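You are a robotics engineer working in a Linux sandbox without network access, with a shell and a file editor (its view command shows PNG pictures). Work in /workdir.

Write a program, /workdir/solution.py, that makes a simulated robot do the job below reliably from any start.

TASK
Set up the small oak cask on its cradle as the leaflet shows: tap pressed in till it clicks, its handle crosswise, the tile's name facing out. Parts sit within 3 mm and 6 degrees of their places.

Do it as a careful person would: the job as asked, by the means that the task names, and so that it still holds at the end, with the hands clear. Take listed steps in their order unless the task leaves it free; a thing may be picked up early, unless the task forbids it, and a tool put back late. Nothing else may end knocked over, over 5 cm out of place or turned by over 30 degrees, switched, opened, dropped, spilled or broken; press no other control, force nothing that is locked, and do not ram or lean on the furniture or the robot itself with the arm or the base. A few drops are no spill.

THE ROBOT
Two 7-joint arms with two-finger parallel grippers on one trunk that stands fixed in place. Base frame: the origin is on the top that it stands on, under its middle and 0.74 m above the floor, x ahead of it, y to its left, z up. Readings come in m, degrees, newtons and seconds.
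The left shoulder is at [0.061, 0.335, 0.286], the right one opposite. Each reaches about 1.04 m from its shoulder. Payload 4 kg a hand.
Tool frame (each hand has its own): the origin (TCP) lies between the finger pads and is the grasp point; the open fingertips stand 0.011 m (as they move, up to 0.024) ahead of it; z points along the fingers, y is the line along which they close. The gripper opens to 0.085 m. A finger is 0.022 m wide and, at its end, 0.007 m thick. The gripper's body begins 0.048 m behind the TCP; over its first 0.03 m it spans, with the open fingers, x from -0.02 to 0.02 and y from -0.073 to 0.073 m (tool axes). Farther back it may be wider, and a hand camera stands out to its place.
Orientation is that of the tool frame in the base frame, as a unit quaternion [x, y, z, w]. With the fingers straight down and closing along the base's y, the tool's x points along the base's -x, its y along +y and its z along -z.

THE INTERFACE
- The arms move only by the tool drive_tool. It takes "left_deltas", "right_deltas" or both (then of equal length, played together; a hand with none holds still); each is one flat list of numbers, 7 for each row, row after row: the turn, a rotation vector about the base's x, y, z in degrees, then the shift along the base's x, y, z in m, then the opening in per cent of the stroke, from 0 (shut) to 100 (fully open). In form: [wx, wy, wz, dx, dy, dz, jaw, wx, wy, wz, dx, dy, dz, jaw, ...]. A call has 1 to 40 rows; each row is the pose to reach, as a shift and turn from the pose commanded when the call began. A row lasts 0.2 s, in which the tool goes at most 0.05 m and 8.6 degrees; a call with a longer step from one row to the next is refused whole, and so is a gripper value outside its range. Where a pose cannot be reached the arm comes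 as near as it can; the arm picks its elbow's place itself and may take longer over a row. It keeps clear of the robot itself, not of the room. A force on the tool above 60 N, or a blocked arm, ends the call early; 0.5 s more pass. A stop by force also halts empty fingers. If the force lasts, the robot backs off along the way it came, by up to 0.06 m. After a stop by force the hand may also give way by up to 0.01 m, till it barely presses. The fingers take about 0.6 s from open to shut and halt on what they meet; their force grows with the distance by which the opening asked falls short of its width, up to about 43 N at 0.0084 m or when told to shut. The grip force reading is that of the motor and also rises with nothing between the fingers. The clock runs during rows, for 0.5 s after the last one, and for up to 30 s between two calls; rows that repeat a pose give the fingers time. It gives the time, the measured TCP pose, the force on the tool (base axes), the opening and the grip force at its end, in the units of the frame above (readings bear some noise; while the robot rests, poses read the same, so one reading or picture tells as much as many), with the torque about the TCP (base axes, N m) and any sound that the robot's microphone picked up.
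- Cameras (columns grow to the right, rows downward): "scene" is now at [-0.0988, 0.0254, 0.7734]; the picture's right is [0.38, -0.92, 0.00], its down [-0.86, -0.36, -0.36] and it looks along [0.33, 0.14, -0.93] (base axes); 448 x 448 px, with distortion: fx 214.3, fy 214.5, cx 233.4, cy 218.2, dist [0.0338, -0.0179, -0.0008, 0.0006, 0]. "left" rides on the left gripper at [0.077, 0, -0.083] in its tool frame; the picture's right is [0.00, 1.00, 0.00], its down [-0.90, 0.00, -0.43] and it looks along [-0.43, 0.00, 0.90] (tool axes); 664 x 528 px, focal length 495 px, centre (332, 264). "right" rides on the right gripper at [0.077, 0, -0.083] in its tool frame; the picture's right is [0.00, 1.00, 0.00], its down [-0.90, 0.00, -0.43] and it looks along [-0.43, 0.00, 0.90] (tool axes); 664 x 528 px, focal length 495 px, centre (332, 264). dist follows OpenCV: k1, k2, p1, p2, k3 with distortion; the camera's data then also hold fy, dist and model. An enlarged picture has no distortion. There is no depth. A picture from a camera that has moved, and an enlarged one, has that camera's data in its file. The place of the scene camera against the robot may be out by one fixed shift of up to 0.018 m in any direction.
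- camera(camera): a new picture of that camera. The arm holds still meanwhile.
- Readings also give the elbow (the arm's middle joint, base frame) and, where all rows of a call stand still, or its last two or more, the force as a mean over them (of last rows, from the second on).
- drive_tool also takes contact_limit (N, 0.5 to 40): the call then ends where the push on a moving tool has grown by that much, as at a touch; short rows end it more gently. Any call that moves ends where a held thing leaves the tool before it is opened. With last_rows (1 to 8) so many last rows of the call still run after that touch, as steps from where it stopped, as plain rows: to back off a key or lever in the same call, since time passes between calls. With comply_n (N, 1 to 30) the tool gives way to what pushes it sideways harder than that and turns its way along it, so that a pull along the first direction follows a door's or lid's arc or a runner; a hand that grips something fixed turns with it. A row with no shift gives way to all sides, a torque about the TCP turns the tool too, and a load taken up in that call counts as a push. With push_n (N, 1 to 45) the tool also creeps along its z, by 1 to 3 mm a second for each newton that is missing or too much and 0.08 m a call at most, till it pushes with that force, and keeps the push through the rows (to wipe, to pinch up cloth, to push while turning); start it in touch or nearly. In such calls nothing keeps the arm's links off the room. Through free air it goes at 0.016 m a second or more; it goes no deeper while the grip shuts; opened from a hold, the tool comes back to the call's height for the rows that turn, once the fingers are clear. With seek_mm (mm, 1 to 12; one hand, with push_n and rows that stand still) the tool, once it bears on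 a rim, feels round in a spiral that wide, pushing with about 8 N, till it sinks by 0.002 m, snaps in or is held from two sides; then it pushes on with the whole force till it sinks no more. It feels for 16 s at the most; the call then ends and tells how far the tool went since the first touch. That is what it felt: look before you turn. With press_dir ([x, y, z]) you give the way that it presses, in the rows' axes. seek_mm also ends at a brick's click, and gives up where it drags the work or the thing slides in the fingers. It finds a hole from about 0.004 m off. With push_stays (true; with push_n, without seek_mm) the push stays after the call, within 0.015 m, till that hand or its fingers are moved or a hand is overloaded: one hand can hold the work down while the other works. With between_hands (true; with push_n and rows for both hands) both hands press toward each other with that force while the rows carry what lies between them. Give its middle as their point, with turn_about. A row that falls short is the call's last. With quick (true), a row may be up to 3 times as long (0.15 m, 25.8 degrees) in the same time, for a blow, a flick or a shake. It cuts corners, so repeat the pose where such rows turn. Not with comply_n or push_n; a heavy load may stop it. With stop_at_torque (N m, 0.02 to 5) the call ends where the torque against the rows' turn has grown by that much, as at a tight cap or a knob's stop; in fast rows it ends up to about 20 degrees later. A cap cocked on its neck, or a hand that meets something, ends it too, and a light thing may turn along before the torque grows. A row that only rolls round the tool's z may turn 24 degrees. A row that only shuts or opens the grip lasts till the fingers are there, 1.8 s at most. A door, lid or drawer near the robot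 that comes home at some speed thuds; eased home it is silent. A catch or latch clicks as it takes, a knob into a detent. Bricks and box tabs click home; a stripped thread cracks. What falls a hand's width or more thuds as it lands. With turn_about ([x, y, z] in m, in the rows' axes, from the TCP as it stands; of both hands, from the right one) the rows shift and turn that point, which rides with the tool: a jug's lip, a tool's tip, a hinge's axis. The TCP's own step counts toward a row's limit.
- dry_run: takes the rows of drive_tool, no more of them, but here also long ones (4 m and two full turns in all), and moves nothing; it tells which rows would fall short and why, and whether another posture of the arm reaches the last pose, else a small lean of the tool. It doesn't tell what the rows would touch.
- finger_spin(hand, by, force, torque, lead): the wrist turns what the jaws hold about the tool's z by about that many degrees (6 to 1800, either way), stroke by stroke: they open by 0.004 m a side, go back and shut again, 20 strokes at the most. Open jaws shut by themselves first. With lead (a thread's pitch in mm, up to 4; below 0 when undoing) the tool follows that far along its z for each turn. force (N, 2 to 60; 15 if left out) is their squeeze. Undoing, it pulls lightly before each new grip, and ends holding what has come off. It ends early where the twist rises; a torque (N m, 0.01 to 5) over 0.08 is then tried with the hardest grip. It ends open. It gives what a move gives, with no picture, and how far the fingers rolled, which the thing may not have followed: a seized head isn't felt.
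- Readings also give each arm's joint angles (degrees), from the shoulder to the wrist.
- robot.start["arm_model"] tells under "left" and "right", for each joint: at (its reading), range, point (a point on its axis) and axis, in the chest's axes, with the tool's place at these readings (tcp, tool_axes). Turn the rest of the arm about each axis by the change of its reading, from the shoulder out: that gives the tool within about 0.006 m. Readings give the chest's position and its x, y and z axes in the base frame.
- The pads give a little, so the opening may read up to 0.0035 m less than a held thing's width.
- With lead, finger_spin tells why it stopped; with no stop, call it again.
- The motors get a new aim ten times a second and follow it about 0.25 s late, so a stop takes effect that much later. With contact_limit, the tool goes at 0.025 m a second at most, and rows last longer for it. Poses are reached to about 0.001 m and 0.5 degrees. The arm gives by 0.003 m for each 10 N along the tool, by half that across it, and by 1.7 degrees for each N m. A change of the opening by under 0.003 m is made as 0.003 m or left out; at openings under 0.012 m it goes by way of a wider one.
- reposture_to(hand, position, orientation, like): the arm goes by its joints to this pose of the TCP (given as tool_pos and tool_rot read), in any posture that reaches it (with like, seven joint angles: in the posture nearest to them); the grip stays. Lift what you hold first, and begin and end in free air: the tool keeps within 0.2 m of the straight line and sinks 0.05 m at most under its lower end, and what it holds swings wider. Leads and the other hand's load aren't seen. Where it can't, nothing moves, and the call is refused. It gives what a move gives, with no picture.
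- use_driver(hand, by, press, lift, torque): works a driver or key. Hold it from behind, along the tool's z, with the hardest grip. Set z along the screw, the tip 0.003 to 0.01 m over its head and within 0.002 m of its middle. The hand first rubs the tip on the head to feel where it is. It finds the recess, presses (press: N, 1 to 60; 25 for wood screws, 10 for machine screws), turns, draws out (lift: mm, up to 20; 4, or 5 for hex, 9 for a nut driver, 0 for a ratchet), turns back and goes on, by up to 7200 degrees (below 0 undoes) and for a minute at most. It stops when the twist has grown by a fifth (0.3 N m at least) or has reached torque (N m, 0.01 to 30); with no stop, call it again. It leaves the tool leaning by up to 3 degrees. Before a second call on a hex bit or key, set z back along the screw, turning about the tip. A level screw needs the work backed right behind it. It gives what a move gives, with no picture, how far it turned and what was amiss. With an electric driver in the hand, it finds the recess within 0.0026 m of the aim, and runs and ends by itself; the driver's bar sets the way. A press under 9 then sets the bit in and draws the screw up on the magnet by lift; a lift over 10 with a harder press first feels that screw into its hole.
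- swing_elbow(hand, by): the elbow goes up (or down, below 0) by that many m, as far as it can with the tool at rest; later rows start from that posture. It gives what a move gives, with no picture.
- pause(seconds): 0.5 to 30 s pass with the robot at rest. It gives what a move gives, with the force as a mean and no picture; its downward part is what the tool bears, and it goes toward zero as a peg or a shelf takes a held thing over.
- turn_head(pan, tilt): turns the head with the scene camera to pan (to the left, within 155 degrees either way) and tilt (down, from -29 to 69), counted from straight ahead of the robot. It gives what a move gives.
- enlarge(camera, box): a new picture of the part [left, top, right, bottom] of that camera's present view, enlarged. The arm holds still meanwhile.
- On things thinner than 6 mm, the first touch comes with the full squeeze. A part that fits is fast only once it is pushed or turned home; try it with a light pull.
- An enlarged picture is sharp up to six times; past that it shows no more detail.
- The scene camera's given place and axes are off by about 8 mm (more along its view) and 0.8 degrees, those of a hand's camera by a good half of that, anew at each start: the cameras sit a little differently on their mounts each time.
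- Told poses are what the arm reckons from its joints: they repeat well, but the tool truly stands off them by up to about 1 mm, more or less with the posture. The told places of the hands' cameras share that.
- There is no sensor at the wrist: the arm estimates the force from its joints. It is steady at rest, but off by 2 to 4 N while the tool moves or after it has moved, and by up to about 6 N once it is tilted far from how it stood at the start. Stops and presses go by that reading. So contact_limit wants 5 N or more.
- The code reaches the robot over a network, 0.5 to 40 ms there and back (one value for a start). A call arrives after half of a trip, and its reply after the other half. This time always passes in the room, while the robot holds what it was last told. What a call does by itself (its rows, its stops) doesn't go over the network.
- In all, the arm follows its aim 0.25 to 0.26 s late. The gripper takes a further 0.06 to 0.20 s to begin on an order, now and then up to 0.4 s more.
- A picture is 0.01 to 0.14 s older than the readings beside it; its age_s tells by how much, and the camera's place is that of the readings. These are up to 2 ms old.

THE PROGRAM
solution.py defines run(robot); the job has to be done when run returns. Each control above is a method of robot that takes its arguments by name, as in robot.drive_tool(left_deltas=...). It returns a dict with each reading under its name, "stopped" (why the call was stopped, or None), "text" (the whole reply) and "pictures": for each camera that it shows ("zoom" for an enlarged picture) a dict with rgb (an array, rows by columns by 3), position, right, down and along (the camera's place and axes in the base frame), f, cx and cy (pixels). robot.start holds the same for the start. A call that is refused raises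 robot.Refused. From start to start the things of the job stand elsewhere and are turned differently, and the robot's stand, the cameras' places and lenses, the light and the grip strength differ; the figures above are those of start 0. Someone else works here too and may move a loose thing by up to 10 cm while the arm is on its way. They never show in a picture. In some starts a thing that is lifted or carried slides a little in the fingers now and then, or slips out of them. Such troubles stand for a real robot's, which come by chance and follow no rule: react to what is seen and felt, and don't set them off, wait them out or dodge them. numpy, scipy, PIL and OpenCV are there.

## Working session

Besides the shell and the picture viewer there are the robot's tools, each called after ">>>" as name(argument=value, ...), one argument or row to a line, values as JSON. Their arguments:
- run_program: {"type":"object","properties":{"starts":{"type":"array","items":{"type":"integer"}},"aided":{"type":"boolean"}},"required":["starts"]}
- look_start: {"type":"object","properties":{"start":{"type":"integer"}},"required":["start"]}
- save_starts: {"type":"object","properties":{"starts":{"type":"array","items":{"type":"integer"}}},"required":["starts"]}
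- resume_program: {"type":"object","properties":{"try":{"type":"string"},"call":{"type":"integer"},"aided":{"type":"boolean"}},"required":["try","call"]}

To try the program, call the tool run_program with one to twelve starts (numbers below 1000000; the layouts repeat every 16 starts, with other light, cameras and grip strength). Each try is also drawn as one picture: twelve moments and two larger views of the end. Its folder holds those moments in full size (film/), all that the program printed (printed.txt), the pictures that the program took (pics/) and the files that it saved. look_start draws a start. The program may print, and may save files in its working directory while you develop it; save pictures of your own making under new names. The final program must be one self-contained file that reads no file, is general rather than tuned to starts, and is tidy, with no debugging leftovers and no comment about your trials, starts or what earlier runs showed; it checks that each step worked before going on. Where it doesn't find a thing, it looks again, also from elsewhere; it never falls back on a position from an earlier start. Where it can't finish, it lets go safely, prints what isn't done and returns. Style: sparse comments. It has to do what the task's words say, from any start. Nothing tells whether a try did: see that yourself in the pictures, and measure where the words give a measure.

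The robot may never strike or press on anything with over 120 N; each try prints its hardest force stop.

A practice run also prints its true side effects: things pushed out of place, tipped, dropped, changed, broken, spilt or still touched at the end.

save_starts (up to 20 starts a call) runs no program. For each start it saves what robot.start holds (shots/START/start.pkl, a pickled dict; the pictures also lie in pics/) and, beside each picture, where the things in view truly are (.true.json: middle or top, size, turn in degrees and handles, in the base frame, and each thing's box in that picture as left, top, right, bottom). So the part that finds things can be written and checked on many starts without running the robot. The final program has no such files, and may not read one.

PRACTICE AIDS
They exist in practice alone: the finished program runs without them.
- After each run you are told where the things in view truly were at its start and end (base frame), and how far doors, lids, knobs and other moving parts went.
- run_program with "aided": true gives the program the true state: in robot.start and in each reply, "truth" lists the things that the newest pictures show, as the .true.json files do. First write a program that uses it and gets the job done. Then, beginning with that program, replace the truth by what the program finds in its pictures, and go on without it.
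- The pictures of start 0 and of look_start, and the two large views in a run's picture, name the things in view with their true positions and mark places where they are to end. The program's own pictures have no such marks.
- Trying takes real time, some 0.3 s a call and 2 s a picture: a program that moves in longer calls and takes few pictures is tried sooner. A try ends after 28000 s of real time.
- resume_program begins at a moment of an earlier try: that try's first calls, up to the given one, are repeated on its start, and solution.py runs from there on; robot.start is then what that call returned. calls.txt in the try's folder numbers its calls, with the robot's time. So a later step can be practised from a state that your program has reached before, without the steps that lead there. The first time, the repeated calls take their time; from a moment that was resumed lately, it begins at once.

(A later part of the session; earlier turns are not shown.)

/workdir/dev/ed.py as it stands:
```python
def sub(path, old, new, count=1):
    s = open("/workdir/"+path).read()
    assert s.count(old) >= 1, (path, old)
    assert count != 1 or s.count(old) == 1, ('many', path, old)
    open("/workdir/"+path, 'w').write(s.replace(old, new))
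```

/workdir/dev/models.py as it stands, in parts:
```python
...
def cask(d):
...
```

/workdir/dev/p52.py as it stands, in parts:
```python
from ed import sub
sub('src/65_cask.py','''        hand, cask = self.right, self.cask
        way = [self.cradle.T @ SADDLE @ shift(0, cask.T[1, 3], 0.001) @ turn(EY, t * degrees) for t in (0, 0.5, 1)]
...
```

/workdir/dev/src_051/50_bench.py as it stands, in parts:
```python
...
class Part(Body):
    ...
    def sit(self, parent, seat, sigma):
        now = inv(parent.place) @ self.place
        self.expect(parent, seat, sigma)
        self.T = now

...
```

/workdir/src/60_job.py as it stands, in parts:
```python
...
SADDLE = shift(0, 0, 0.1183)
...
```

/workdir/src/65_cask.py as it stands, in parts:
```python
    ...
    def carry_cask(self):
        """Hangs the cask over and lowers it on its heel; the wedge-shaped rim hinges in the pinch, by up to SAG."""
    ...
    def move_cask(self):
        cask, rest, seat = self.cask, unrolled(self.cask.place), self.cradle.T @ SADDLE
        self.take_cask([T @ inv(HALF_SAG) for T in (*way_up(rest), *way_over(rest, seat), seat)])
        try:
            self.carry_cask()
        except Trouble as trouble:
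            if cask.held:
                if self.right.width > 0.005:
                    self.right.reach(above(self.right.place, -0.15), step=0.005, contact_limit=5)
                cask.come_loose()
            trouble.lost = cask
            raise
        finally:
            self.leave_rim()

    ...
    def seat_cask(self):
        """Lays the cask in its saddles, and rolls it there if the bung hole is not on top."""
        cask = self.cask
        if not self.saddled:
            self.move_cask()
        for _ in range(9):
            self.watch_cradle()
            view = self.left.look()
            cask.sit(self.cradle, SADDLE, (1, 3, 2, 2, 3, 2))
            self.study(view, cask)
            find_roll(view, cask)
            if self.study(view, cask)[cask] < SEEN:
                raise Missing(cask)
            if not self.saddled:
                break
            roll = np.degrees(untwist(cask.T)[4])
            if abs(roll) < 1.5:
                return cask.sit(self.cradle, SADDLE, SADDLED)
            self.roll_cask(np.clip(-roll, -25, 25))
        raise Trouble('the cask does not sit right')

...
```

```bash
cd /workdir; cat src/60_job.py
```

```text
# ---------------------------------------------------------------- how each part is held and where it goes

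def grip(side, lean, tip, width):
    """The tool's pose on a part, from where its fingertips are (mm)."""
    return back(hover(side, lean, np.array(tip) * MM), fingertip(width * MM))


@dataclass
class Grip:
    """The tool's pose on a part; the jaws open by spare beyond its width, and let go of it short of its seat."""
    hold: np.ndarray
    width: float
    cost: float
    spare: float = 0.02
    short: float = 0.0

    @property
    def opening(self):
        return min(self.width + self.spare, 0.085)

    @property
    def release(self):
        return self.opening - self.spare / 3


def grips(sides, leans, tip, width):
    return [Grip(grip(side, lean, tip, width), width * MM, abs(lean - leans[0]) / 4) for side in sides for lean in leans]


@dataclass
class Fitting:
    """A part goes into seat on its support, from depth (m) along out, and is pressed at butt (mm) with force (N).

    It counts as set in once no more than the share leeway of that depth is left, and as straight within limit (degrees).
    """
    part: Part
    hand: Hand
    grips: list
    support: Part
    seat: np.ndarray
    depth: float
    turns: tuple = (0,)
    butt: tuple = (0, 0, 0)
    force: float = 0
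    out: tuple = (0, 0, 1)
    steady: bool = False
    clicks: bool = False
    leeway: float = 0.4
    play: tuple = LOOSE
    limit: float = 4
    grip: Grip = None
    source: np.ndarray = None

    def goal(self, height=0.0):
        return self.support.place @ self.seat @ shift(height * np.array(self.out))

    @property
    def proud(self):
        return (inv(self.goal()) @ self.part.place)[:3, 3] @ self.out

    @property
    def fast(self):
        return self.clicks and not self.force

    @property
    def askew(self):
        """A part that has yet to click may droop, but must not be twisted, since it cannot be turned afterwards."""
        if self.clicks and not self.fast:
            return self.proud > 0.003 or abs(np.degrees(untwist(inv(self.seat) @ self.part.T)[3:] @ self.out)) > 3.5
        distance, degrees = apart(self.part.T, self.seat)
        return distance > 0.003 or degrees > self.limit

    def way_in(self, option, goal):
        """The tool's poses from above the seat till the part is pressed home."""
        end = above(goal, option.short) @ option.hold
        entry = goal @ shift((self.depth + 0.025) * np.array(self.out)) @ option.hold
        return [entry, end, back(end, 0.04), goal @ self.thumb(option.hold)]

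    def thumb(self, hold):
        """The pose on the part of shut fingers that press on its butt; beside the other hand they lean as in hold."""
        hold = hold if self.steady else hover(yaw_of(hold))
        corner = 0.007 * np.clip(-5 * hold[:3, 0] @ self.out, -1, 1) * hold[:3, 0]
        return back(pose(hold[:3, :3], np.array(self.butt) * MM - corner), fingertip(0))


ROUND = tuple(range(0, 360, 30))
LEANS = (0, -15, 15, -30, 30)
SADDLE = shift(0, 0, 0.1183)
SADDLED = (0.4, 3, 0.3, 0.3, 2, 0.3)
PINCHED = (3, 3, 3, 3, 2, 3)
RIM = shift(0, -0.072, 0.05)
SAG = RIM @ turn(EX, -11.7) @ shift(0, 0.074, -0.049)
HALF_SAG = between(np.eye(4), SAG, 0.5)
HOLD_DOWN = 44
NUDGES = ((0, 0), (0, 0), (2, 0), (-2, 0), (0, 1.2), (0, -1.2), (4, 0), (-4, 0))


def rim_grip(slew):
    """The tool's pose on the cask with the top of the blind end's rim between the pads, slew degrees off its axis."""
    a = np.radians(slew)
    tip = np.array([-slew ** 2 / 270, -71.9 - 6.3 * np.sin(a) + 4.7 * np.cos(a), 49.3]) * MM
    ahead = np.array([-np.sin(a), np.cos(a), 0])
    return back(frame(ahead, np.cross(ahead, EZ), tip), fingertip(0.01))


def unrolled(T):
    """The cask's pose as it would be with its bung hole on top."""
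    return pose(None, T[:3, 3]) @ frame(T[:3, 1], EZ) @ inv(ALONG_Y)


def tipped(rest, degrees, drawn=0.0):
    """The cask's pose with its blind end raised over the far saddle's edge, and drawn back over that by so many mm."""
    def heel(y):
        return shift(0, y * MM, -belly(y) * MM)

    return rest @ heel(50) @ turn(EX, -degrees) @ inv(heel(50 + drawn))


def way_up(rest):
    """The cask's poses off its chock, tipped so that it hangs under the pinch with little leverage on it."""
    way = [tipped(rest, degrees, degrees) for degrees in (7, 16, 25)]
    return [*way, above(way[-1], 0.028)]


def way_over(rest, seat):
    """The cask's poses on from there, till it hangs just over its seat."""
    return [above(tipped(rest, 36, 30), 0.085), above(tipped(seat, 36), 0.075), above(tipped(seat, 25), 0.03)]


def tile_grips():
    return [Grip(grip(side, lean, (way * lean / 3, 0, 18), 8.2), 0.0082, abs(lean) / 4)
            for side, way in ((0, -1), (180, 1)) for lean in LEANS]


def tap_grips():
    on_block = grips((180,), (20, 15, 25, 10, 30), (0, 0, -7), 23.8) + grips((0,), (-30, -35, -40, -45), (3, 0, -6), 23.8)
    on_shank = [Grip(turn(EX, roll) @ grip(180, lean, (26 + 0.3 * lean, 0, abs(roll) / 3 - 9), 19), 0.0195, 10 + abs(roll) / 2, 0.01)
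                for roll in (-15, -11, -7, 7, 11, 15) for lean in (10, 15, 20)]
    return on_block + on_shank


def handle_grips():
    on_faces = [Grip(grip(side, lean, (0, 0, 30), 10), 0.01, 15 + abs(lean) / 4, 0.0055, 0.01)
                for side in (90, 270) for lean in range(-25, 26, 5)]
    return grips((0, 180), (*LEANS, -10, 10), (0, 0, 23), 38) + on_faces


# ---------------------------------------------------------------- the job

class Job(Bench):
    def __init__(self, robot):
        super().__init__(robot)
        self.held_down = False
        self.fittings = {job.part: job for job in (
            Fitting(self.tile, self.right, tile_grips(), self.cradle, flat(0.088, 0, 90, 0.014), 0.01),
            Fitting(self.cup, self.right, grips(ROUND, LEANS[:3], (0, 0, 10), 55.5),
                    self.cradle, shift(0, 0.1163, 0.012), 0.004, ROUND, leeway=0.85),
            Fitting(self.tap, self.left, tap_grips(), self.cask, flat(0, 0.1165, -90, -0.0265), 0.018,
                    butt=(-13, 0, -3), force=52, out=(-1, 0, 0), steady=True, clicks=True, play=(1.5, 1.5, 2, 8, 3, 3), limit=6),
            Fitting(self.handle, self.left, handle_grips(), self.tap, shift(0, 0, -0.0063), 0.0177,
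                    (0, 180), (0, 0, 44), 16, steady=True),
            Fitting(self.bung, self.left, grips(ROUND, LEANS, (0, 0, 20), 27.2),
                    self.cask, shift(0, 0, 0.046), 0.016, ROUND, (0, 0, 34), 34, leeway=0.6),
            Fitting(self.peg, self.right, grips(ROUND, LEANS, (0, 0, 22), 12.7),
                    self.bung, shift(0, 0, 0.016), 0.018, ROUND, (0, 0, 40), 16))}

    def other(self, hand):
        return self.right if hand is self.left else self.left

    def park(self, hand):
        if hand is self.right:
            self.let_up()
        hand.stand_at(hand.home)

    def look_round(self):
        def over(x, y):
            return np.array([x, y, 0])

        self.survey(self.left, {self.tap_holder: (over(0.28, 0.52), 0.26)},
                    [(over(0.27, 0.49), 0.52, 0), (over(0.27, 0.47), 0.44, -70, 15), (over(0.27, 0.47), 0.36, 70, 20),
                     (over(0.33, 0.68), 0.5, 40), (over(0.35, 0.33), 0.5, -40)])
        self.park(self.left)
        self.survey(self.right, {self.cradle: (over(0.3, 0.17), 0.2), self.cask: (over(0.11, 0.16), 0.16),
                                 self.cup: (over(0.3, -0.08), 0.25), self.tile_holder: (over(0.16, -0.1), 0.22)},
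                    [(over(0.24, 0.17), 0.52, 90), (over(0.25, -0.03), 0.54, 30), (over(0.25, 0.12), 0.42, -10, 20),
                     (over(0.25, -0.15), 0.5, 90), (over(0.36, 0.05), 0.55, 0)])

    # ------------------------------------------------------------ small parts

    def plan(self, job):
        """Picks the grip and the turn in the seat that leave most room for gripper, camera and arm; gives the path."""
        part, rooms, plans = job.part, {}, []

        def room(tool, opening):
            key = np.round(tool, 4).tobytes()
            if key not in rooms:
                rooms[key] = min(self.room_for(tool, opening, (part,)) / MM, 14)
                rooms[key] -= 10 * (not self.in_sight(tool, part))
            return rooms[key]

        for option in job.grips:
            for yaw in job.turns:
                goal = job.goal() @ turn(EZ, yaw)
                start, end = part.place @ option.hold, above(goal, option.short) @ option.hold
                least = min(room(start, option.opening), room(end, option.release))
                if least > 0:
                    path = [back(start, 0.05), start, above(start, 0.1), above(between(start, end, 0.5), 0.08),
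                            *job.way_in(option, goal)]
                    worth = job.hand.arm.follow(path)[1]
                    plans.append((least + 2 * min(least, 4) + worth - option.cost - apart(start, end)[1] / 30, option, yaw, path))
        score, job.grip, yaw, path = max(plans, key=itemgetter(0), default=(-100, None, 0, None))
        if score < -50:
            raise Trouble(f'no room to take the {part.name}')
        job.seat = job.seat @ turn(EZ, yaw)
        return path

    def grasp(self, job):
        part, hand = job.part, job.hand
        hand.travel(self.plan(job))
        self.see(hand, part)
        try:
            hand.move(back(part.place @ job.grip.hold, 0.035), opening=job.grip.opening)
            hand.move(part.place @ job.grip.hold, step=0.006)
            self.see(hand, part)
            hand.open(0)
            if abs(hand.width - job.grip.width) > 0.003:
                hand.open(job.grip.opening)
                raise Trouble(f'missed the {part.name}')
        except Trouble:
            for option in job.grips:
                option.cost += 8 * (apart(option.hold, job.grip.hold)[1] < 20)
            raise
        job.source, T = part.place, inv(hand.place) @ part.place
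        centred = shift(0, -carry(T, job.grip.hold[:3, 3])[1], 0) @ T
        part.expect(hand, centred, HELD)

    def take(self, job):
        self.grasp(job)
        job.hand.move(above(job.hand.place, 0.025), step=0.006)

    def carry_to(self, hand, part, goal):
        """Carries the held part to goal over the lowest way that is clear."""
        end = goal @ inv(part.T)
        load = carry(part.T, part.shape.edges(EX + EY + EZ)[0])
        for height in np.arange(max(hand.place[2, 3], end[2, 3]) + 0.01, 0.4, 0.02):
            way = [above(T, height - T[2, 3]) for T in (hand.place, end)]
            if all(min(self.room_for(T, hand.width, (part,)), self.clearance(carry(T, load), (part,))) > 0.018
                   for T in interpolate(way, 0.025, 10)):
                break
        hand.move(*way, end, step=0.025, swing=5)

    def try_in(self, job, nudge):
        """One gentle try at the seat, off the aim by nudge (mm along and across the camera's line of sight)."""
        part, hand = job.part, job.hand

        def tool_at(height, aside=(0, 0, 0)):
            return shift(aside) @ job.goal(height) @ inv(part.T)

        hand.move(tool_at(job.depth + 0.007), step=0.008)
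        if self.study(hand.look(), job.support, part)[part] < GLIMPSED:
            raise Missing(part)
        out = job.goal()[:3, :3] @ job.out
        across = unit(np.cross(out, hand.place[:3, 0] + hand.place[:3, 2] / 2))
        aside = (nudge[0] * np.cross(across, out) + nudge[1] * across) * MM
        hand.move(tool_at(job.depth + 0.002, aside), step=0.003)
        hand.zero()
        hand.reach(tool_at(max(job.depth - 0.007, -0.001), aside), step=0.002)
        if job.proud < job.depth - 0.002 and job.depth > 0.007 and hand.load @ out < 9:
            hand.reach(tool_at(job.grip.short - 0.001, aside / 2), step=0.003)
        return job.proud < job.grip.short + job.leeway * (job.depth - job.grip.short)

    def set_in(self, job):
        part, hand = job.part, job.hand
        self.carry_to(hand, part, job.goal(job.depth + 0.03))
        self.see(hand, part, on=job.support, least=GLIMPSED)
        try:
            if not any(self.try_in(job, nudge) for nudge in NUDGES):
                raise Trouble(f'the {part.name} did not go in')
        except Trouble:
            if hand.width > job.grip.width / 2:
                hand.reach(job.goal(job.depth + 0.03) @ inv(part.T), step=0.008)
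            raise
        self.let_go(job)

    def let_go(self, job):
        part, hand = job.part, job.hand
        part.sit(job.support, job.seat, job.play)
        part.T = above(part.T, -job.grip.short)
        hand.open(job.grip.release)
        hand.move(back(hand.place, 0.04), step=0.012)
        self.see(hand, part)

    def straighten(self, job):
        """Turns a part that sits askew to its seat, without drawing it out."""
        self.grasp(job)
        job.hand.reach(job.goal(job.grip.short - 0.001) @ inv(job.part.T), step=0.002, swing=1)
        self.let_go(job)
        job.limit = min(job.limit + 1, 6)

    def press_home(self, job):
        """Presses the part in with shut fingers; one that clicks, till it does."""
        hand, heard = job.hand, len(self.readings['sounds'])
        out = job.goal()[:3, :3] @ job.out
        thumb = job.goal(max(job.proud, 0)) @ job.thumb(job.grip.hold)
        lifted = shift(0.007 * out) @ thumb
        hand.move(back(lifted, 0.03), step=0.012, opening=0)
        hand.move(lifted, step=0.008)
        hand.zero()
        hand.reach(thumb, step=0.003)

        def press(force):
            backing = {self.right: HOLD_DOWN * EZ - job.clicks * np.clip(force - 12, 0, 26) * out}
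            bear({hand: force * out, **(backing if job.steady else {})})

        def clicked():
            return any('snap' in sound or 'click' in sound for sound in self.readings['sounds'][heard:])

        for force in np.arange(10, job.force + 1, 6):
            press(force)
            if clicked():
                break
        for _ in range(4):
            press(0)
            if hand.load @ out < 5:
                break
        hand.reach(lifted, back(lifted, 0.03), step=0.008)
        hand.open(job.grip.opening)
        if job.clicks:
            if not clicked():
                raise Trouble(f'the {job.part.name} did not click')
            job.part.expect(job.support, job.seat, np.where(np.r_[0, 0, 0, job.out], job.play, SEATED))
            job.force = 0
        self.see(hand, job.part)

    def back_up(self, job):
        if job.steady and job.force:
            self.hold_down()

    def fit_part(self, part):
        job = self.fittings[part]
        in_hand, seated = part.held, part.parent is job.support
        if not (job.steady and job.force):
            self.park(self.other(job.hand))
        if not seated:
            if not in_hand:
                self.take(job)
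            self.back_up(job)
            if in_hand:
                job.hand.travel([above(T, 0.03) for T in job.way_in(job.grip, job.goal())])
            self.set_in(job)
        if job.askew and not job.fast and (seated or job.clicks):
            self.back_up(job)
            self.straighten(job)
        if job.force:
            self.back_up(job)
            self.press_home(job)
        self.confirm(job)

    def confirm(self, job):
        if job.askew:
            if apart(job.part.T, job.seat)[0] > max(job.depth / 2, 0.003):
                job.part.come_loose()
            raise Trouble(f'the {job.part.name} does not sit right')
        job.part.sit(job.support, job.seat, SEATED)
        job.force = 0

    def read_tile(self):
        """Finds out which face of the tile bears the name."""
        tile = self.tile
        for _ in range(2):
            facing = yaw_of(tile.place) - 90
            sides = facing + np.array([0, 25, -25, 50, -50])
            for viewpoint in self.viewpoints(self.right, carry(tile.place, 0.024 * EZ), 0.24, sides, (40, 30))[:1]:
                self.right.travel([viewpoint])
                view = self.right.look()
                if self.study(view, tile)[tile] < SEEN:
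                    raise Missing(tile)
                if printed(view, tile):
                    return
            tile.expect(tile.parent, tile.T @ turn(EZ, 180), SEATED)
        raise Trouble('saw no name on the tile')
```

```bash
cd /workdir; cat > dev/p53.py <<'E'
from ed import sub
sub('src/65_cask.py',"""            self.carry_cask()
        except Trouble as trouble:""","""            self.carry_cask()
            cask.sit(self.cradle, SADDLE, LAID)
        except Trouble as trouble:""")
sub('src/65_cask.py',"cask.sit(self.cradle, SADDLE, (1, 3, 2, 2, 3, 2))","cask.sit(self.cradle, SADDLE, LAID)")
sub('src/60_job.py',"SADDLED = (0.4","LAID = (1, 3, 2, 2, 3, 2)\nSADDLED = (0.4")
E
PYTHONPATH=dev python3 dev/p53.py && python3 dev/build.py dev/hook.py; cat dev/score.py; cat dev/t50.py; cat dev/e14.py
```

```text
"""Paste-free scoring is not possible (truth is only in the tool's reply); this lists what the logs hold."""
import glob,sys,re
for f in sorted(glob.glob(f'runs/{sys.argv[1]}/log.txt')):
    L=open(f).read().split('\n'); out=[]; sec=''
    n=[int(m.group(1)) for l in L if (m:=re.match(r'\s*(\d+) ',l))][-1]
    ys=[float(l.split('seat [')[1].split()[1]) for i,l in enumerate(L) if l.startswith('      cask') and 'seat' in l and any(x.startswith('== inspect') for x in L[max(0,i-9):i])]
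    last={}
    for l in L:
        m=re.match(r'      (tile|cup|tap|handle|bung|vent peg) (\S+) moved.*seat \[(.*)\]',l)
        if m: v=[float(x) for x in m.group(3).split()]; last[m.group(1)]=f'{m.group(1)[:4]} {m.group(2)} {sum(x*x for x in v[:3])**.5:.1f}/{sum(x*x for x in v[3:])**.5:.1f}'
    print(f.split('/')[1],'calls',n,'y',ys,'|',', '.join(last.values()),'|',[l[6:70] for l in L if l.startswith('PRINT') and 'is set up' not in l],[l[:60] for l in L if 'STOP' in l or 'REFUSED' in l or 'out of reach' in l][:4])
exec(open('dev/lib.py').read())
ims=[]
for run in ('057_start15','047_start7','050_start14','056_start5'):
    P=load(run); print(run,len(P),[f[-7:-4] for f in sorted(glob.glob(f'runs/{run}/p[0-9]*.pkl'))][:9])
    for p in P[1:5]:
        ims.append(cv2.resize(p['rgb'][...,2::-1],None,fx=.55,fy=.55,interpolation=cv2.INTER_AREA))
    while len(ims)%4: ims.append(ims[-1]*0)
sheet(ims,4)

def run(robot):
    j=restore(robot)
    try:
        j.insist(j.seat_cask); j.inspect(j.cask)
    except Trouble as e: print(e); j.left.look()
```

>>> run_program(
  starts=[192,193,194,195,196,197,198,199,200,201,202,203],
)

```text
start 192: the program ran to its end; ended at 430 s after 217 calls; force stops 0; side effects: none; picture: runs/058_start192/film.png
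truly, at the start (base frame, m): cask cradle middle [0.256, 0.153, 0.042], turned 90.0 degrees; name tile middle [0.155, -0.102, 0.034], turned 103.0 degrees; drip cup middle [0.268, -0.156, 0.015], turned 95.0 degrees; small oak cask middle [0.086, 0.16, 0.074], turned 174.0 degrees; tap handle middle [0.243, 0.448, 0.032], turned 107.0 degrees; cask bung middle [0.226, 0.5, 0.031], turned 107.0 degrees; wooden tap middle [0.268, 0.369, 0.028], turned -163.0 degrees; tile holder middle [0.148, -0.072, 0.012], turned 103.0 degrees; tap holder middle [0.249, 0.429, 0.012], turned 107.0 degrees; cask chock middle [0.086, 0.16, 0.02], turned 84.0 degrees
truly, at the end (base frame, m): cask cradle middle [0.256, 0.152, 0.042], turned 90.0 degrees; name tile middle [0.324, 0.12, 0.034], turned 90.0 degrees; drip cup middle [0.235, 0.236, 0.027], turned 95.0 degrees; small oak cask middle [0.235, 0.119, 0.118], turned -180.0 degrees; tap handle middle [0.235, 0.234, 0.107], turned 90.0 degrees; cask bung middle [0.235, 0.119, 0.181], turned 120.0 degrees; vent peg middle [0.235, 0.12, 0.199], turned 90.0 degrees; wooden tap middle [0.235, 0.207, 0.083], turned -180.0 degrees; tap holder middle [0.249, 0.429, 0.012], turned 107.0 degrees; tile holder middle [0.148, -0.072, 0.012], turned 103.0 degrees
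The cask is set up.

start 193: the program ran to its end; ended at 480 s after 238 calls; force stops 0; side effects: none; picture: runs/058_start193/film.png
truly, at the start (base frame, m): cask cradle middle [0.356, 0.203, 0.042], turned 90.0 degrees; drip cup middle [0.377, -0.094, 0.015], turned 62.0 degrees; small oak cask middle [0.159, 0.125, 0.074], turned -167.0 degrees; tap handle middle [0.323, 0.578, 0.032], turned 110.0 degrees; cask bung middle [0.304, 0.629, 0.031], turned 110.0 degrees; vent peg middle [0.187, -0.045, 0.033], turned 58.0 degrees; wooden tap middle [0.352, 0.5, 0.028], turned -160.0 degrees; tap holder middle [0.33, 0.559, 0.012], turned 110.0 degrees; cask chock middle [0.159, 0.125, 0.02], turned 103.0 degrees; tile holder middle [0.163, -0.083, 0.012], turned 58.0 degrees
truly, at the end (base frame, m): cask cradle middle [0.355, 0.202, 0.042], turned 90.0 degrees; name tile middle [0.422, 0.17, 0.034], turned 90.0 degrees; drip cup middle [0.335, 0.286, 0.027], turned 62.0 degrees; small oak cask middle [0.334, 0.169, 0.118], turned 180.0 degrees; tap handle middle [0.334, 0.285, 0.107], turned 90.0 degrees; cask bung middle [0.335, 0.169, 0.181], turned 120.0 degrees; vent peg middle [0.334, 0.169, 0.199], turned 60.0 degrees; wooden tap middle [0.334, 0.257, 0.084], turned 180.0 degrees; tap holder middle [0.33, 0.559, 0.012], turned 110.0 degrees; tile holder middle [0.163, -0.083, 0.012], turned 58.0 degrees
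Trying again: the right hand was stopped on its way.
The cask is set up.

start 194: the program ran to its end; ended at 435 s after 218 calls; force stops 0; side effects: none; picture: runs/058_start194/film.png
truly, at the start (base frame, m): cask cradle middle [0.356, 0.202, 0.042], turned 90.0 degrees; name tile middle [0.161, -0.066, 0.034], turned 127.0 degrees; drip cup middle [0.385, 0.01, 0.015], turned 82.0 degrees; small oak cask middle [0.132, 0.156, 0.074], turned -147.0 degrees; tap handle middle [0.267, 0.537, 0.032], turned 111.0 degrees; cask bung middle [0.247, 0.588, 0.031], turned 111.0 degrees; wooden tap middle [0.297, 0.46, 0.028], turned -159.0 degrees; tap holder middle [0.274, 0.518, 0.012], turned 111.0 degrees; tile holder middle [0.142, -0.042, 0.012], turned 127.0 degrees; cask chock middle [0.132, 0.156, 0.02], turned 123.0 degrees
truly, at the end (base frame, m): cask cradle middle [0.356, 0.203, 0.042], turned 90.0 degrees; name tile middle [0.424, 0.171, 0.034], turned 90.0 degrees; drip cup middle [0.335, 0.287, 0.027], turned 85.0 degrees; small oak cask middle [0.335, 0.171, 0.118], turned 180.0 degrees; tap handle middle [0.335, 0.288, 0.108], turned 90.0 degrees; cask bung middle [0.336, 0.171, 0.181], turned 120.0 degrees; vent peg middle [0.336, 0.172, 0.199], turned 121.0 degrees; wooden tap middle [0.335, 0.26, 0.084], turned 180.0 degrees; tap holder middle [0.274, 0.518, 0.012], turned 111.0 degrees; tile holder middle [0.142, -0.042, 0.012], turned 127.0 degrees
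The cask is set up.

start 195: the program ran to its end; ended at 612 s after 296 calls; force stops 0; side effects: none; picture: runs/058_start195/film.png
truly, at the start (base frame, m): cask cradle middle [0.356, 0.203, 0.042], turned 90.0 degrees; name tile middle [0.201, -0.063, 0.034], turned 73.0 degrees; drip cup middle [0.34, -0.105, 0.015], turned 111.0 degrees; small oak cask middle [0.164, 0.154, 0.074], turned -173.0 degrees; tap handle middle [0.196, 0.492, 0.032], turned 96.0 degrees; cask bung middle [0.19, 0.546, 0.031], turned 96.0 degrees; vent peg middle [0.223, 0.008, 0.033], turned 73.0 degrees; wooden tap middle [0.204, 0.409, 0.028], turned -174.0 degrees; tile holder middle [0.21, -0.035, 0.012], turned 73.0 degrees; cask chock middle [0.164, 0.154, 0.02], turned 97.0 degrees; tap holder middle [0.198, 0.472, 0.012], turned 96.0 degrees
truly, at the end (base frame, m): cask cradle middle [0.357, 0.203, 0.042], turned 90.0 degrees; name tile middle [0.424, 0.172, 0.034], turned 91.0 degrees; drip cup middle [0.336, 0.287, 0.027], turned 116.0 degrees; small oak cask middle [0.336, 0.171, 0.118], turned -180.0 degrees; tap handle middle [0.335, 0.288, 0.108], turned 90.0 degrees; cask bung middle [0.337, 0.171, 0.181], turned 95.0 degrees; vent peg middle [0.337, 0.171, 0.199], turned 60.0 degrees; wooden tap middle [0.336, 0.26, 0.084], turned -180.0 degrees; tap holder middle [0.198, 0.471, 0.012], turned 96.0 degrees; tile holder middle [0.21, -0.035, 0.012], turned 73.0 degrees
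Trying again: the handle does not sit right.
The cask is set up.

start 196: the program ran to its end; ended at 449 s after 221 calls; force stops 0; side effects: none; picture: runs/058_start196/film.png
truly, at the start (base frame, m): cask cradle middle [0.306, 0.203, 0.042], turned 90.0 degrees; name tile middle [0.15, -0.124, 0.034], turned 76.0 degrees; drip cup middle [0.272, -0.001, 0.015], turned 127.0 degrees; small oak cask middle [0.094, 0.163, 0.074], turned -166.0 degrees; tap handle middle [0.283, 0.478, 0.032], turned 107.0 degrees; cask bung middle [0.267, 0.531, 0.031], turned 107.0 degrees; wooden tap middle [0.307, 0.399, 0.028], turned -163.0 degrees; tap holder middle [0.289, 0.459, 0.012], turned 107.0 degrees; tile holder middle [0.157, -0.095, 0.012], turned 76.0 degrees; cask chock middle [0.094, 0.163, 0.02], turned 104.0 degrees
truly, at the end (base frame, m): cask cradle middle [0.306, 0.203, 0.042], turned 90.0 degrees; name tile middle [0.373, 0.17, 0.034], turned 90.0 degrees; drip cup middle [0.285, 0.287, 0.027], turned 128.0 degrees; small oak cask middle [0.285, 0.17, 0.118], turned -180.0 degrees; tap handle middle [0.284, 0.286, 0.108], turned 90.0 degrees; cask bung middle [0.284, 0.17, 0.181], turned 120.0 degrees; vent peg middle [0.284, 0.17, 0.199], turned 115.0 degrees; wooden tap middle [0.285, 0.259, 0.084], turned -180.0 degrees; tap holder middle [0.289, 0.459, 0.012], turned 107.0 degrees; tile holder middle [0.157, -0.095, 0.012], turned 76.0 degrees
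The cask is set up.

start 197: the program ran to its end; ended at 440 s after 220 calls; force stops 0; side effects: none; picture: runs/058_start197/film.png
truly, at the start (base frame, m): cask cradle middle [0.306, 0.152, 0.042], turned 90.0 degrees; name tile middle [0.198, -0.109, 0.034], turned 101.0 degrees; drip cup middle [0.315, -0.133, 0.015], turned 68.0 degrees; small oak cask middle [0.111, 0.157, 0.074], turned 177.0 degrees; tap handle middle [0.253, 0.436, 0.032], turned 119.0 degrees; cask bung middle [0.226, 0.484, 0.031], turned 119.0 degrees; vent peg middle [0.184, -0.035, 0.033], turned 101.0 degrees; wooden tap middle [0.293, 0.363, 0.028], turned -151.0 degrees; tap holder middle [0.262, 0.418, 0.012], turned 119.0 degrees; tile holder middle [0.192, -0.079, 0.012], turned 101.0 degrees; cask chock middle [0.111, 0.157, 0.02], turned 87.0 degrees
truly, at the end (base frame, m): cask cradle middle [0.307, 0.151, 0.042], turned 90.0 degrees; name tile middle [0.373, 0.119, 0.034], turned 90.0 degrees; drip cup middle [0.286, 0.235, 0.027], turned 67.0 degrees; small oak cask middle [0.286, 0.119, 0.118], turned -180.0 degrees; tap handle middle [0.285, 0.234, 0.108], turned 90.0 degrees; cask bung middle [0.286, 0.118, 0.181], turned 120.0 degrees; vent peg middle [0.286, 0.118, 0.199], turned 108.0 degrees; wooden tap middle [0.286, 0.207, 0.084], turned -180.0 degrees; tap holder middle [0.261, 0.417, 0.012], turned 120.0 degrees; tile holder middle [0.192, -0.079, 0.012], turned 101.0 degrees
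The cask is set up.

start 198: the program ran to its end; ended at 449 s after 223 calls; force stops 0; side effects: none; picture: runs/058_start198/film.png
truly, at the start (base frame, m): cask cradle middle [0.306, 0.152, 0.042], turned 90.0 degrees; name tile middle [0.142, -0.14, 0.034], turned 114.0 degrees; drip cup middle [0.332, -0.048, 0.015], turned 128.0 degrees; small oak cask middle [0.095, 0.15, 0.074], turned -175.0 degrees; tap handle middle [0.257, 0.454, 0.032], turned 61.0 degrees; cask bung middle [0.283, 0.502, 0.031], turned 61.0 degrees; wooden tap middle [0.217, 0.382, 0.028], turned 151.0 degrees; tap holder middle [0.247, 0.436, 0.012], turned 61.0 degrees; tile holder middle [0.13, -0.113, 0.012], turned 114.0 degrees; cask chock middle [0.095, 0.15, 0.02], turned 95.0 degrees
truly, at the end (base frame, m): cask cradle middle [0.306, 0.152, 0.042], turned 90.0 degrees; name tile middle [0.373, 0.12, 0.034], turned 89.0 degrees; drip cup middle [0.285, 0.236, 0.027], turned 133.0 degrees; small oak cask middle [0.285, 0.12, 0.118], turned 180.0 degrees; tap handle middle [0.285, 0.237, 0.108], turned 89.0 degrees; cask bung middle [0.285, 0.12, 0.181], turned 60.0 degrees; vent peg middle [0.286, 0.121, 0.199], turned 120.0 degrees; wooden tap middle [0.285, 0.209, 0.084], turned 180.0 degrees; tap holder middle [0.247, 0.436, 0.012], turned 61.0 degrees; tile holder middle [0.13, -0.113, 0.012], turned 114.0 degrees
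The cask is set up.

start 199: the program ran to its end; ended at 553 s after 266 calls; force stops 0; side effects: none; picture: runs/058_start199/film.png
truly, at the start (base frame, m): cask cradle middle [0.256, 0.202, 0.042], turned 90.0 degrees; name tile middle [0.167, -0.083, 0.034], turned 88.0 degrees; drip cup middle [0.304, -0.044, 0.015], turned 69.0 degrees; small oak cask middle [0.053, 0.16, 0.074], turned -159.0 degrees; tap handle middle [0.198, 0.466, 0.032], turned 127.0 degrees; cask bung middle [0.165, 0.51, 0.031], turned 127.0 degrees; vent peg middle [0.169, -0.008, 0.033], turned 88.0 degrees; wooden tap middle [0.248, 0.4, 0.028], turned -143.0 degrees; tap holder middle [0.21, 0.45, 0.012], turned 127.0 degrees; tile holder middle [0.168, -0.053, 0.012], turned 88.0 degrees
truly, at the end (base frame, m): cask cradle middle [0.255, 0.2, 0.042], turned 90.0 degrees; name tile middle [0.322, 0.167, 0.034], turned 89.0 degrees; drip cup middle [0.234, 0.284, 0.027], turned 68.0 degrees; small oak cask middle [0.234, 0.168, 0.118], turned 180.0 degrees; tap handle middle [0.234, 0.284, 0.108], turned 90.0 degrees; cask bung middle [0.234, 0.168, 0.181], turned 120.0 degrees; vent peg middle [0.234, 0.169, 0.199], turned 90.0 degrees; wooden tap middle [0.234, 0.257, 0.084], turned 180.0 degrees; tap holder middle [0.211, 0.449, 0.012], turned 126.0 degrees; tile holder middle [0.168, -0.053, 0.012], turned 88.0 degrees
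Trying again: the tap did not click.
The cask is set up.

start 200: the program ran to its end; ended at 195 s after 81 calls; force stops 0; side effects: wc cask is still touched; picture: runs/058_start200/film.png
truly, at the start (base frame, m): cask cradle middle [0.256, 0.103, 0.042], turned 90.0 degrees; name tile middle [0.128, -0.191, 0.034], turned 74.0 degrees; drip cup middle [0.297, -0.136, 0.015], turned 106.0 degrees; small oak cask middle [0.061, 0.172, 0.074], turned -158.0 degrees; tap handle middle [0.274, 0.403, 0.032], turned 128.0 degrees; cask bung middle [0.241, 0.447, 0.031], turned 128.0 degrees; vent peg middle [0.149, -0.119, 0.033], turned 74.0 degrees; wooden tap middle [0.324, 0.338, 0.028], turned -142.0 degrees; tap holder middle [0.286, 0.387, 0.012], turned 128.0 degrees; tile holder middle [0.137, -0.162, 0.012], turned 74.0 degrees
truly, at the end (base frame, m): cask cradle middle [0.256, 0.103, 0.042], turned 90.0 degrees; name tile middle [0.324, 0.07, 0.034], turned 90.0 degrees; drip cup middle [0.236, 0.186, 0.027], turned 106.0 degrees; small oak cask middle [0.005, 0.102, 0.08], turned 51.0 degrees; tap handle middle [0.274, 0.403, 0.032], turned 128.0 degrees; cask bung middle [0.241, 0.447, 0.031], turned 128.0 degrees; vent peg middle [0.149, -0.119, 0.033], turned 74.0 degrees; wooden tap middle [0.324, 0.338, 0.028], turned -142.0 degrees; tap holder middle [0.286, 0.387, 0.012], turned 128.0 degrees; tile holder middle [0.137, -0.162, 0.012], turned 74.0 degrees
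Trying again: the right hand was stopped on its way.
Gave up, since lost the cask. Not done: the cask, the tap, the handle, centring the cask, the bung, the vent peg, the last check.

start 201: the program ran to its end; ended at 582 s after 236 calls; force stops 0; side effects: none; picture: runs/058_start201/film.png
truly, at the start (base frame, m): cask cradle middle [0.306, 0.153, 0.042], turned 90.0 degrees; name tile middle [0.113, -0.098, 0.034], turned 86.0 degrees; drip cup middle [0.36, -0.033, 0.015], turned 127.0 degrees; small oak cask middle [0.078, 0.158, 0.074], turned -178.0 degrees; tap handle middle [0.3, 0.492, 0.032], turned 115.0 degrees; cask bung middle [0.277, 0.542, 0.031], turned 115.0 degrees; vent peg middle [0.119, -0.024, 0.033], turned 86.0 degrees; wooden tap middle [0.334, 0.417, 0.028], turned -155.0 degrees; tap holder middle [0.308, 0.474, 0.012], turned 115.0 degrees; tile holder middle [0.115, -0.068, 0.012], turned 86.0 degrees; cask chock middle [0.078, 0.158, 0.02], turned 92.0 degrees
truly, at the end (base frame, m): cask cradle middle [0.306, 0.165, 0.042], turned 90.0 degrees; name tile middle [0.373, 0.132, 0.034], turned 90.0 degrees; drip cup middle [0.285, 0.249, 0.027], turned 142.0 degrees; small oak cask middle [0.284, 0.137, 0.118], turned 180.0 degrees; tap handle middle [0.3, 0.492, 0.032], turned 115.0 degrees; cask bung middle [0.277, 0.542, 0.031], turned 115.0 degrees; vent peg middle [0.119, -0.024, 0.033], turned 86.0 degrees; wooden tap middle [0.28, 0.333, 0.012], turned 148.0 degrees; tap holder middle [0.308, 0.474, 0.012], turned 115.0 degrees; tile holder middle [0.115, -0.068, 0.012], turned 86.0 degrees
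Trying again: the tap is not where it was expected.
Trying again: the tap did not click.
Trying again: the tap did not click.
Trying again: the tap did not click.
Gave up, since the tap did not click. Not done: the tap, the handle, centring the cask, the bung, the vent peg, the last check.

start 202: the program ran to its end; ended at 448 s after 219 calls; force stops 0; side effects: none; picture: runs/058_start202/film.png
truly, at the start (base frame, m): cask cradle middle [0.306, 0.153, 0.042], turned 90.0 degrees; name tile middle [0.148, -0.173, 0.034], turned 110.0 degrees; drip cup middle [0.351, -0.119, 0.015], turned 103.0 degrees; small oak cask middle [0.103, 0.151, 0.074], turned -163.0 degrees; tap handle middle [0.262, 0.435, 0.032], turned 125.0 degrees; cask bung middle [0.231, 0.48, 0.031], turned 125.0 degrees; wooden tap middle [0.309, 0.367, 0.028], turned -145.0 degrees; tile holder middle [0.137, -0.145, 0.012], turned 110.0 degrees; tap holder middle [0.273, 0.418, 0.012], turned 125.0 degrees; cask chock middle [0.103, 0.151, 0.02], turned 107.0 degrees
truly, at the end (base frame, m): cask cradle middle [0.307, 0.153, 0.042], turned 90.0 degrees; name tile middle [0.374, 0.121, 0.034], turned 90.0 degrees; drip cup middle [0.286, 0.238, 0.027], turned 103.0 degrees; small oak cask middle [0.286, 0.12, 0.118], turned -180.0 degrees; tap handle middle [0.286, 0.237, 0.108], turned -90.0 degrees; cask bung middle [0.286, 0.12, 0.181], turned 120.0 degrees; vent peg middle [0.286, 0.12, 0.199], turned 120.0 degrees; wooden tap middle [0.286, 0.209, 0.084], turned -180.0 degrees; tap holder middle [0.274, 0.418, 0.012], turned 123.0 degrees; tile holder middle [0.137, -0.145, 0.012], turned 110.0 degrees
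The cask is set up.

start 203: the program ran to its end; ended at 443 s after 219 calls; force stops 0; side effects: none; picture: runs/058_start203/film.png
truly, at the start (base frame, m): cask cradle middle [0.306, 0.253, 0.042], turned 90.0 degrees; name tile middle [0.136, -0.074, 0.034], turned 96.0 degrees; drip cup middle [0.24, -0.05, 0.015], turned 96.0 degrees; small oak cask middle [0.135, 0.167, 0.074], turned 174.0 degrees; tap handle middle [0.267, 0.602, 0.032], turned 109.0 degrees; cask bung middle [0.249, 0.654, 0.031], turned 109.0 degrees; vent peg middle [0.129, 0.001, 0.033], turned 96.0 degrees; wooden tap middle [0.294, 0.524, 0.028], turned -161.0 degrees; tap holder middle [0.274, 0.583, 0.012], turned 109.0 degrees; tile holder middle [0.133, -0.044, 0.012], turned 96.0 degrees; cask chock middle [0.135, 0.167, 0.02], turned 84.0 degrees
truly, at the end (base frame, m): cask cradle middle [0.307, 0.252, 0.042], turned 90.0 degrees; name tile middle [0.373, 0.219, 0.034], turned 89.0 degrees; drip cup middle [0.285, 0.336, 0.027], turned 99.0 degrees; small oak cask middle [0.286, 0.219, 0.118], turned -180.0 degrees; tap handle middle [0.285, 0.335, 0.107], turned 89.0 degrees; cask bung middle [0.286, 0.219, 0.181], turned 120.0 degrees; vent peg middle [0.286, 0.219, 0.199], turned 90.0 degrees; wooden tap middle [0.286, 0.307, 0.084], turned -180.0 degrees; tap holder middle [0.274, 0.583, 0.012], turned 109.0 degrees; tile holder middle [0.133, -0.044, 0.012], turned 96.0 degrees
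The cask is set up.
```

```bash
cd /workdir; sed -n '/== seat_cask/,$p' runs/058_start200/log.txt | cut -c1-220
```

```text
== seat_cask  57
== take_cask  57
== plan_cask  57
   slew 15
  58 drive r [234.1 185.7  79.1] F [-0.5, -2.8, 0.8] [0.2, -1.2, 1.2] w 24.1 g 0.0 J [ 69  45  -4  83   3  52 -14]   
  59 drive r [233.9 185.8 289.3] F [-0.5, -2.9, 0.8] [-2.0, -1.0, 1.0] w 24.1 g 0.0 J [ 69  34  -5  63   3  83 -13]   
  60 repos r [240.6 -21.2 292.5] F [-0.5, -2.8, 0.8] [0.6, -2.1, 1.9] w 24.1 g 0.0 J [  1  40  -1 142 -77  89  92]   
  61 repos l [294.4 237.1 298.3] F [-0.4, 0.5, -1.1] [0.6, -2.1, 2.0] w 85.3 g 0.0 J [-12  -2 -11 113 -18  78 -59]   
  62 drive r [109.   67.7 198.4] F [-0.4, 0.5, -1.1] [0.6, -3.3, 2.1] w 24.1 g 0.0 J [ 24  60 -11 135 -85  79 104]   
63 see r slack [ 0.04  0.02  0.01 -0.    0.02  0.  ]
      cask 0.80 moved [ 0.51  0.02  0.12  0.    0.   -0.26] 
  64 drive r [108.5  68.1 123.4] F [-0.4, 0.5, -1.0] [0.6, -1.5, 0.1] w 24.1 g 0.2 J [ 25  73  -9 130 -84  78 112]   
65 see r slack [ 0.06  0.01  0.   -0.   -0.02 -0.02]
      cask 0.67 moved [ 0.23  0.18  0.16 -0.01 -0.    0.12] 
  66 drive r [100.5  90.5 123.3] F [-0.5, 0.5, -1.1] [0.3, -4.0, 1.9] w 24.1 g 0.1 J [ 28  73 -11 129 -88  78 111]   
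67 see r slack [ 0.05  0.02 -0.02 -0.   -0.   -0.01]
      cask 0.65 moved [ 0.04  0.8   0.14 -0.    0.    0.08] 
  68 drive r [100.2  90.4 123.4] F [-0.4, 0.6, -1.0] [2.2, -3.1, 1.1] w 9.9 g 51.1 J [ 27  74 -12 129 -88  78 112]   
== carry_cask  68
  69 drive r [ 87.5 120.1 204.8] F [-0.4, 0.5, -1.1] [-2.1, -1.6, -3.8] w 9.6 g 51.4 J [ 36  40 -14 134 -96  62  78]   
  70 drive r [ 99.8 135.2 285.3] F [-0.4, 0.5, -1.1] [-1.2, -1.2, 1.8] w 0.0 g 38.8 J [ 39  19 -14 126 -82  54  40] STOP stopped in row 9 (right hand): the held thing left the tool; the commanded pose is now the measured
!! TROUBLE in carry_cask the right hand was stopped on its way
  71 drive r [100.1 135.  284.9] F [-0.5, 0.5, -1.0] [-0.7, -1.3, 1.7] w 24.1 g 0.2 J [ 39  19 -14 126 -82  54  40]   
  72 drive r [107.4 113.5 305.2] F [-0.4, 0.6, -1.0] [0.2, -1.7, 2.7] w 24.1 g 0.0 J [ 36  15 -13 126 -78  58  36]   
!! TROUBLE in seat_cask the right hand was stopped on its way
PRINT Trying again: the right hand was stopped on its way.
== recover  72
  73 repos l [360.1 640.3 299.9] F [-0.3, -1.4, 0.6] [0.2, -1.7, 2.8] w 85.3 g 0.0 J [-44  18   3  87  -1  76  17]   
  74 repos r [ 399.5 -250.6  299.9] F [-0.4, -1.4, 0.6] [-2.0, -1.6, 2.1] w 24.1 g 0.1 J [ 17   7   5 101  -1  73  18]   
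== find_again cask 74
  75 repos r [ 70.1 140.8 311.5] F [-0.3, -1.4, 0.5] [-0.9, -0.7, 1.9] w 24.1 g 0.2 J [ 90   8  -6 103  16  47 -35]   
76 see r slack [0. 0. 0. 0. 0. 0.]
      cask 0.16 moved [0. 0. 0. 0. 0. 0.] 
76 see r slack [ 0.01  0.01  0.21 -0.01 -0.03  0.  ]
      cradle 0.76 moved [-0.05  0.24  0.    0.   -0.    0.13] 
      cask 0.11 moved [-0.05  0.23  0.    0.   -0.    0.13] seat [0. 0. 0. 0. 0. 0.]
  77 repos r [157.2 172.2 304.1] F [-0.3, -1.4, 0.5] [-1.0, -0.4, 0.9] w 24.1 g 0.0 J [ 82  28   0  71   5  81 -83]   
78 see r slack [0. 0. 0. 0. 0. 0.]
      cask 0.22 moved [0. 0. 0. 0. 0. 0.] 
78 see r slack [-0.01  0.07  0.01 -0.02 -0.    0.  ]
      cradle 0.97 moved [ 1.75 -0.21 -0.   -0.   -0.   -0.06] 
      cask 0.13 moved [ 1.75 -0.21 -0.   -0.   -0.   -0.06] seat [0. 0. 0. 0. 0. 0.]
  79 repos r [107.3 101.9 304.9] F [-0.3, -1.4, 0.6] [-0.7, -0.8, 1.5] w 24.1 g 0.1 J [  86   21    1   81    2   83 -155]   
80 see r slack [0. 0. 0. 0. 0. 0.]
      cask 0.16 moved [0. 0. 0. 0. 0. 0.] 
80 see r slack [-0.08  0.03 -0.11 -0.02 -0.02 -0.01]
      cradle 0.62 moved [-1.88 -0.43  0.   -0.   -0.    0.09] 
      cask 0.17 moved [-1.88 -0.42  0.   -0.   -0.    0.09] seat [0. 0. 0. 0. 0. 0.]
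!! TROUBLE in find_again lost the cask
!! TROUBLE in recover lost the cask
PRINT Gave up, since lost the cask. Not done: the cask, the tap, the handle, centring the cask, the bung, the vent peg, the last check.
  81 repos r [ 399.9 -250.   300.5] F [-0.3, -1.4, 0.6] [-1.6, -0.7, 1.5] w 24.1 g 0.1 J [ 14   7   1 101   0  73  17]   
```

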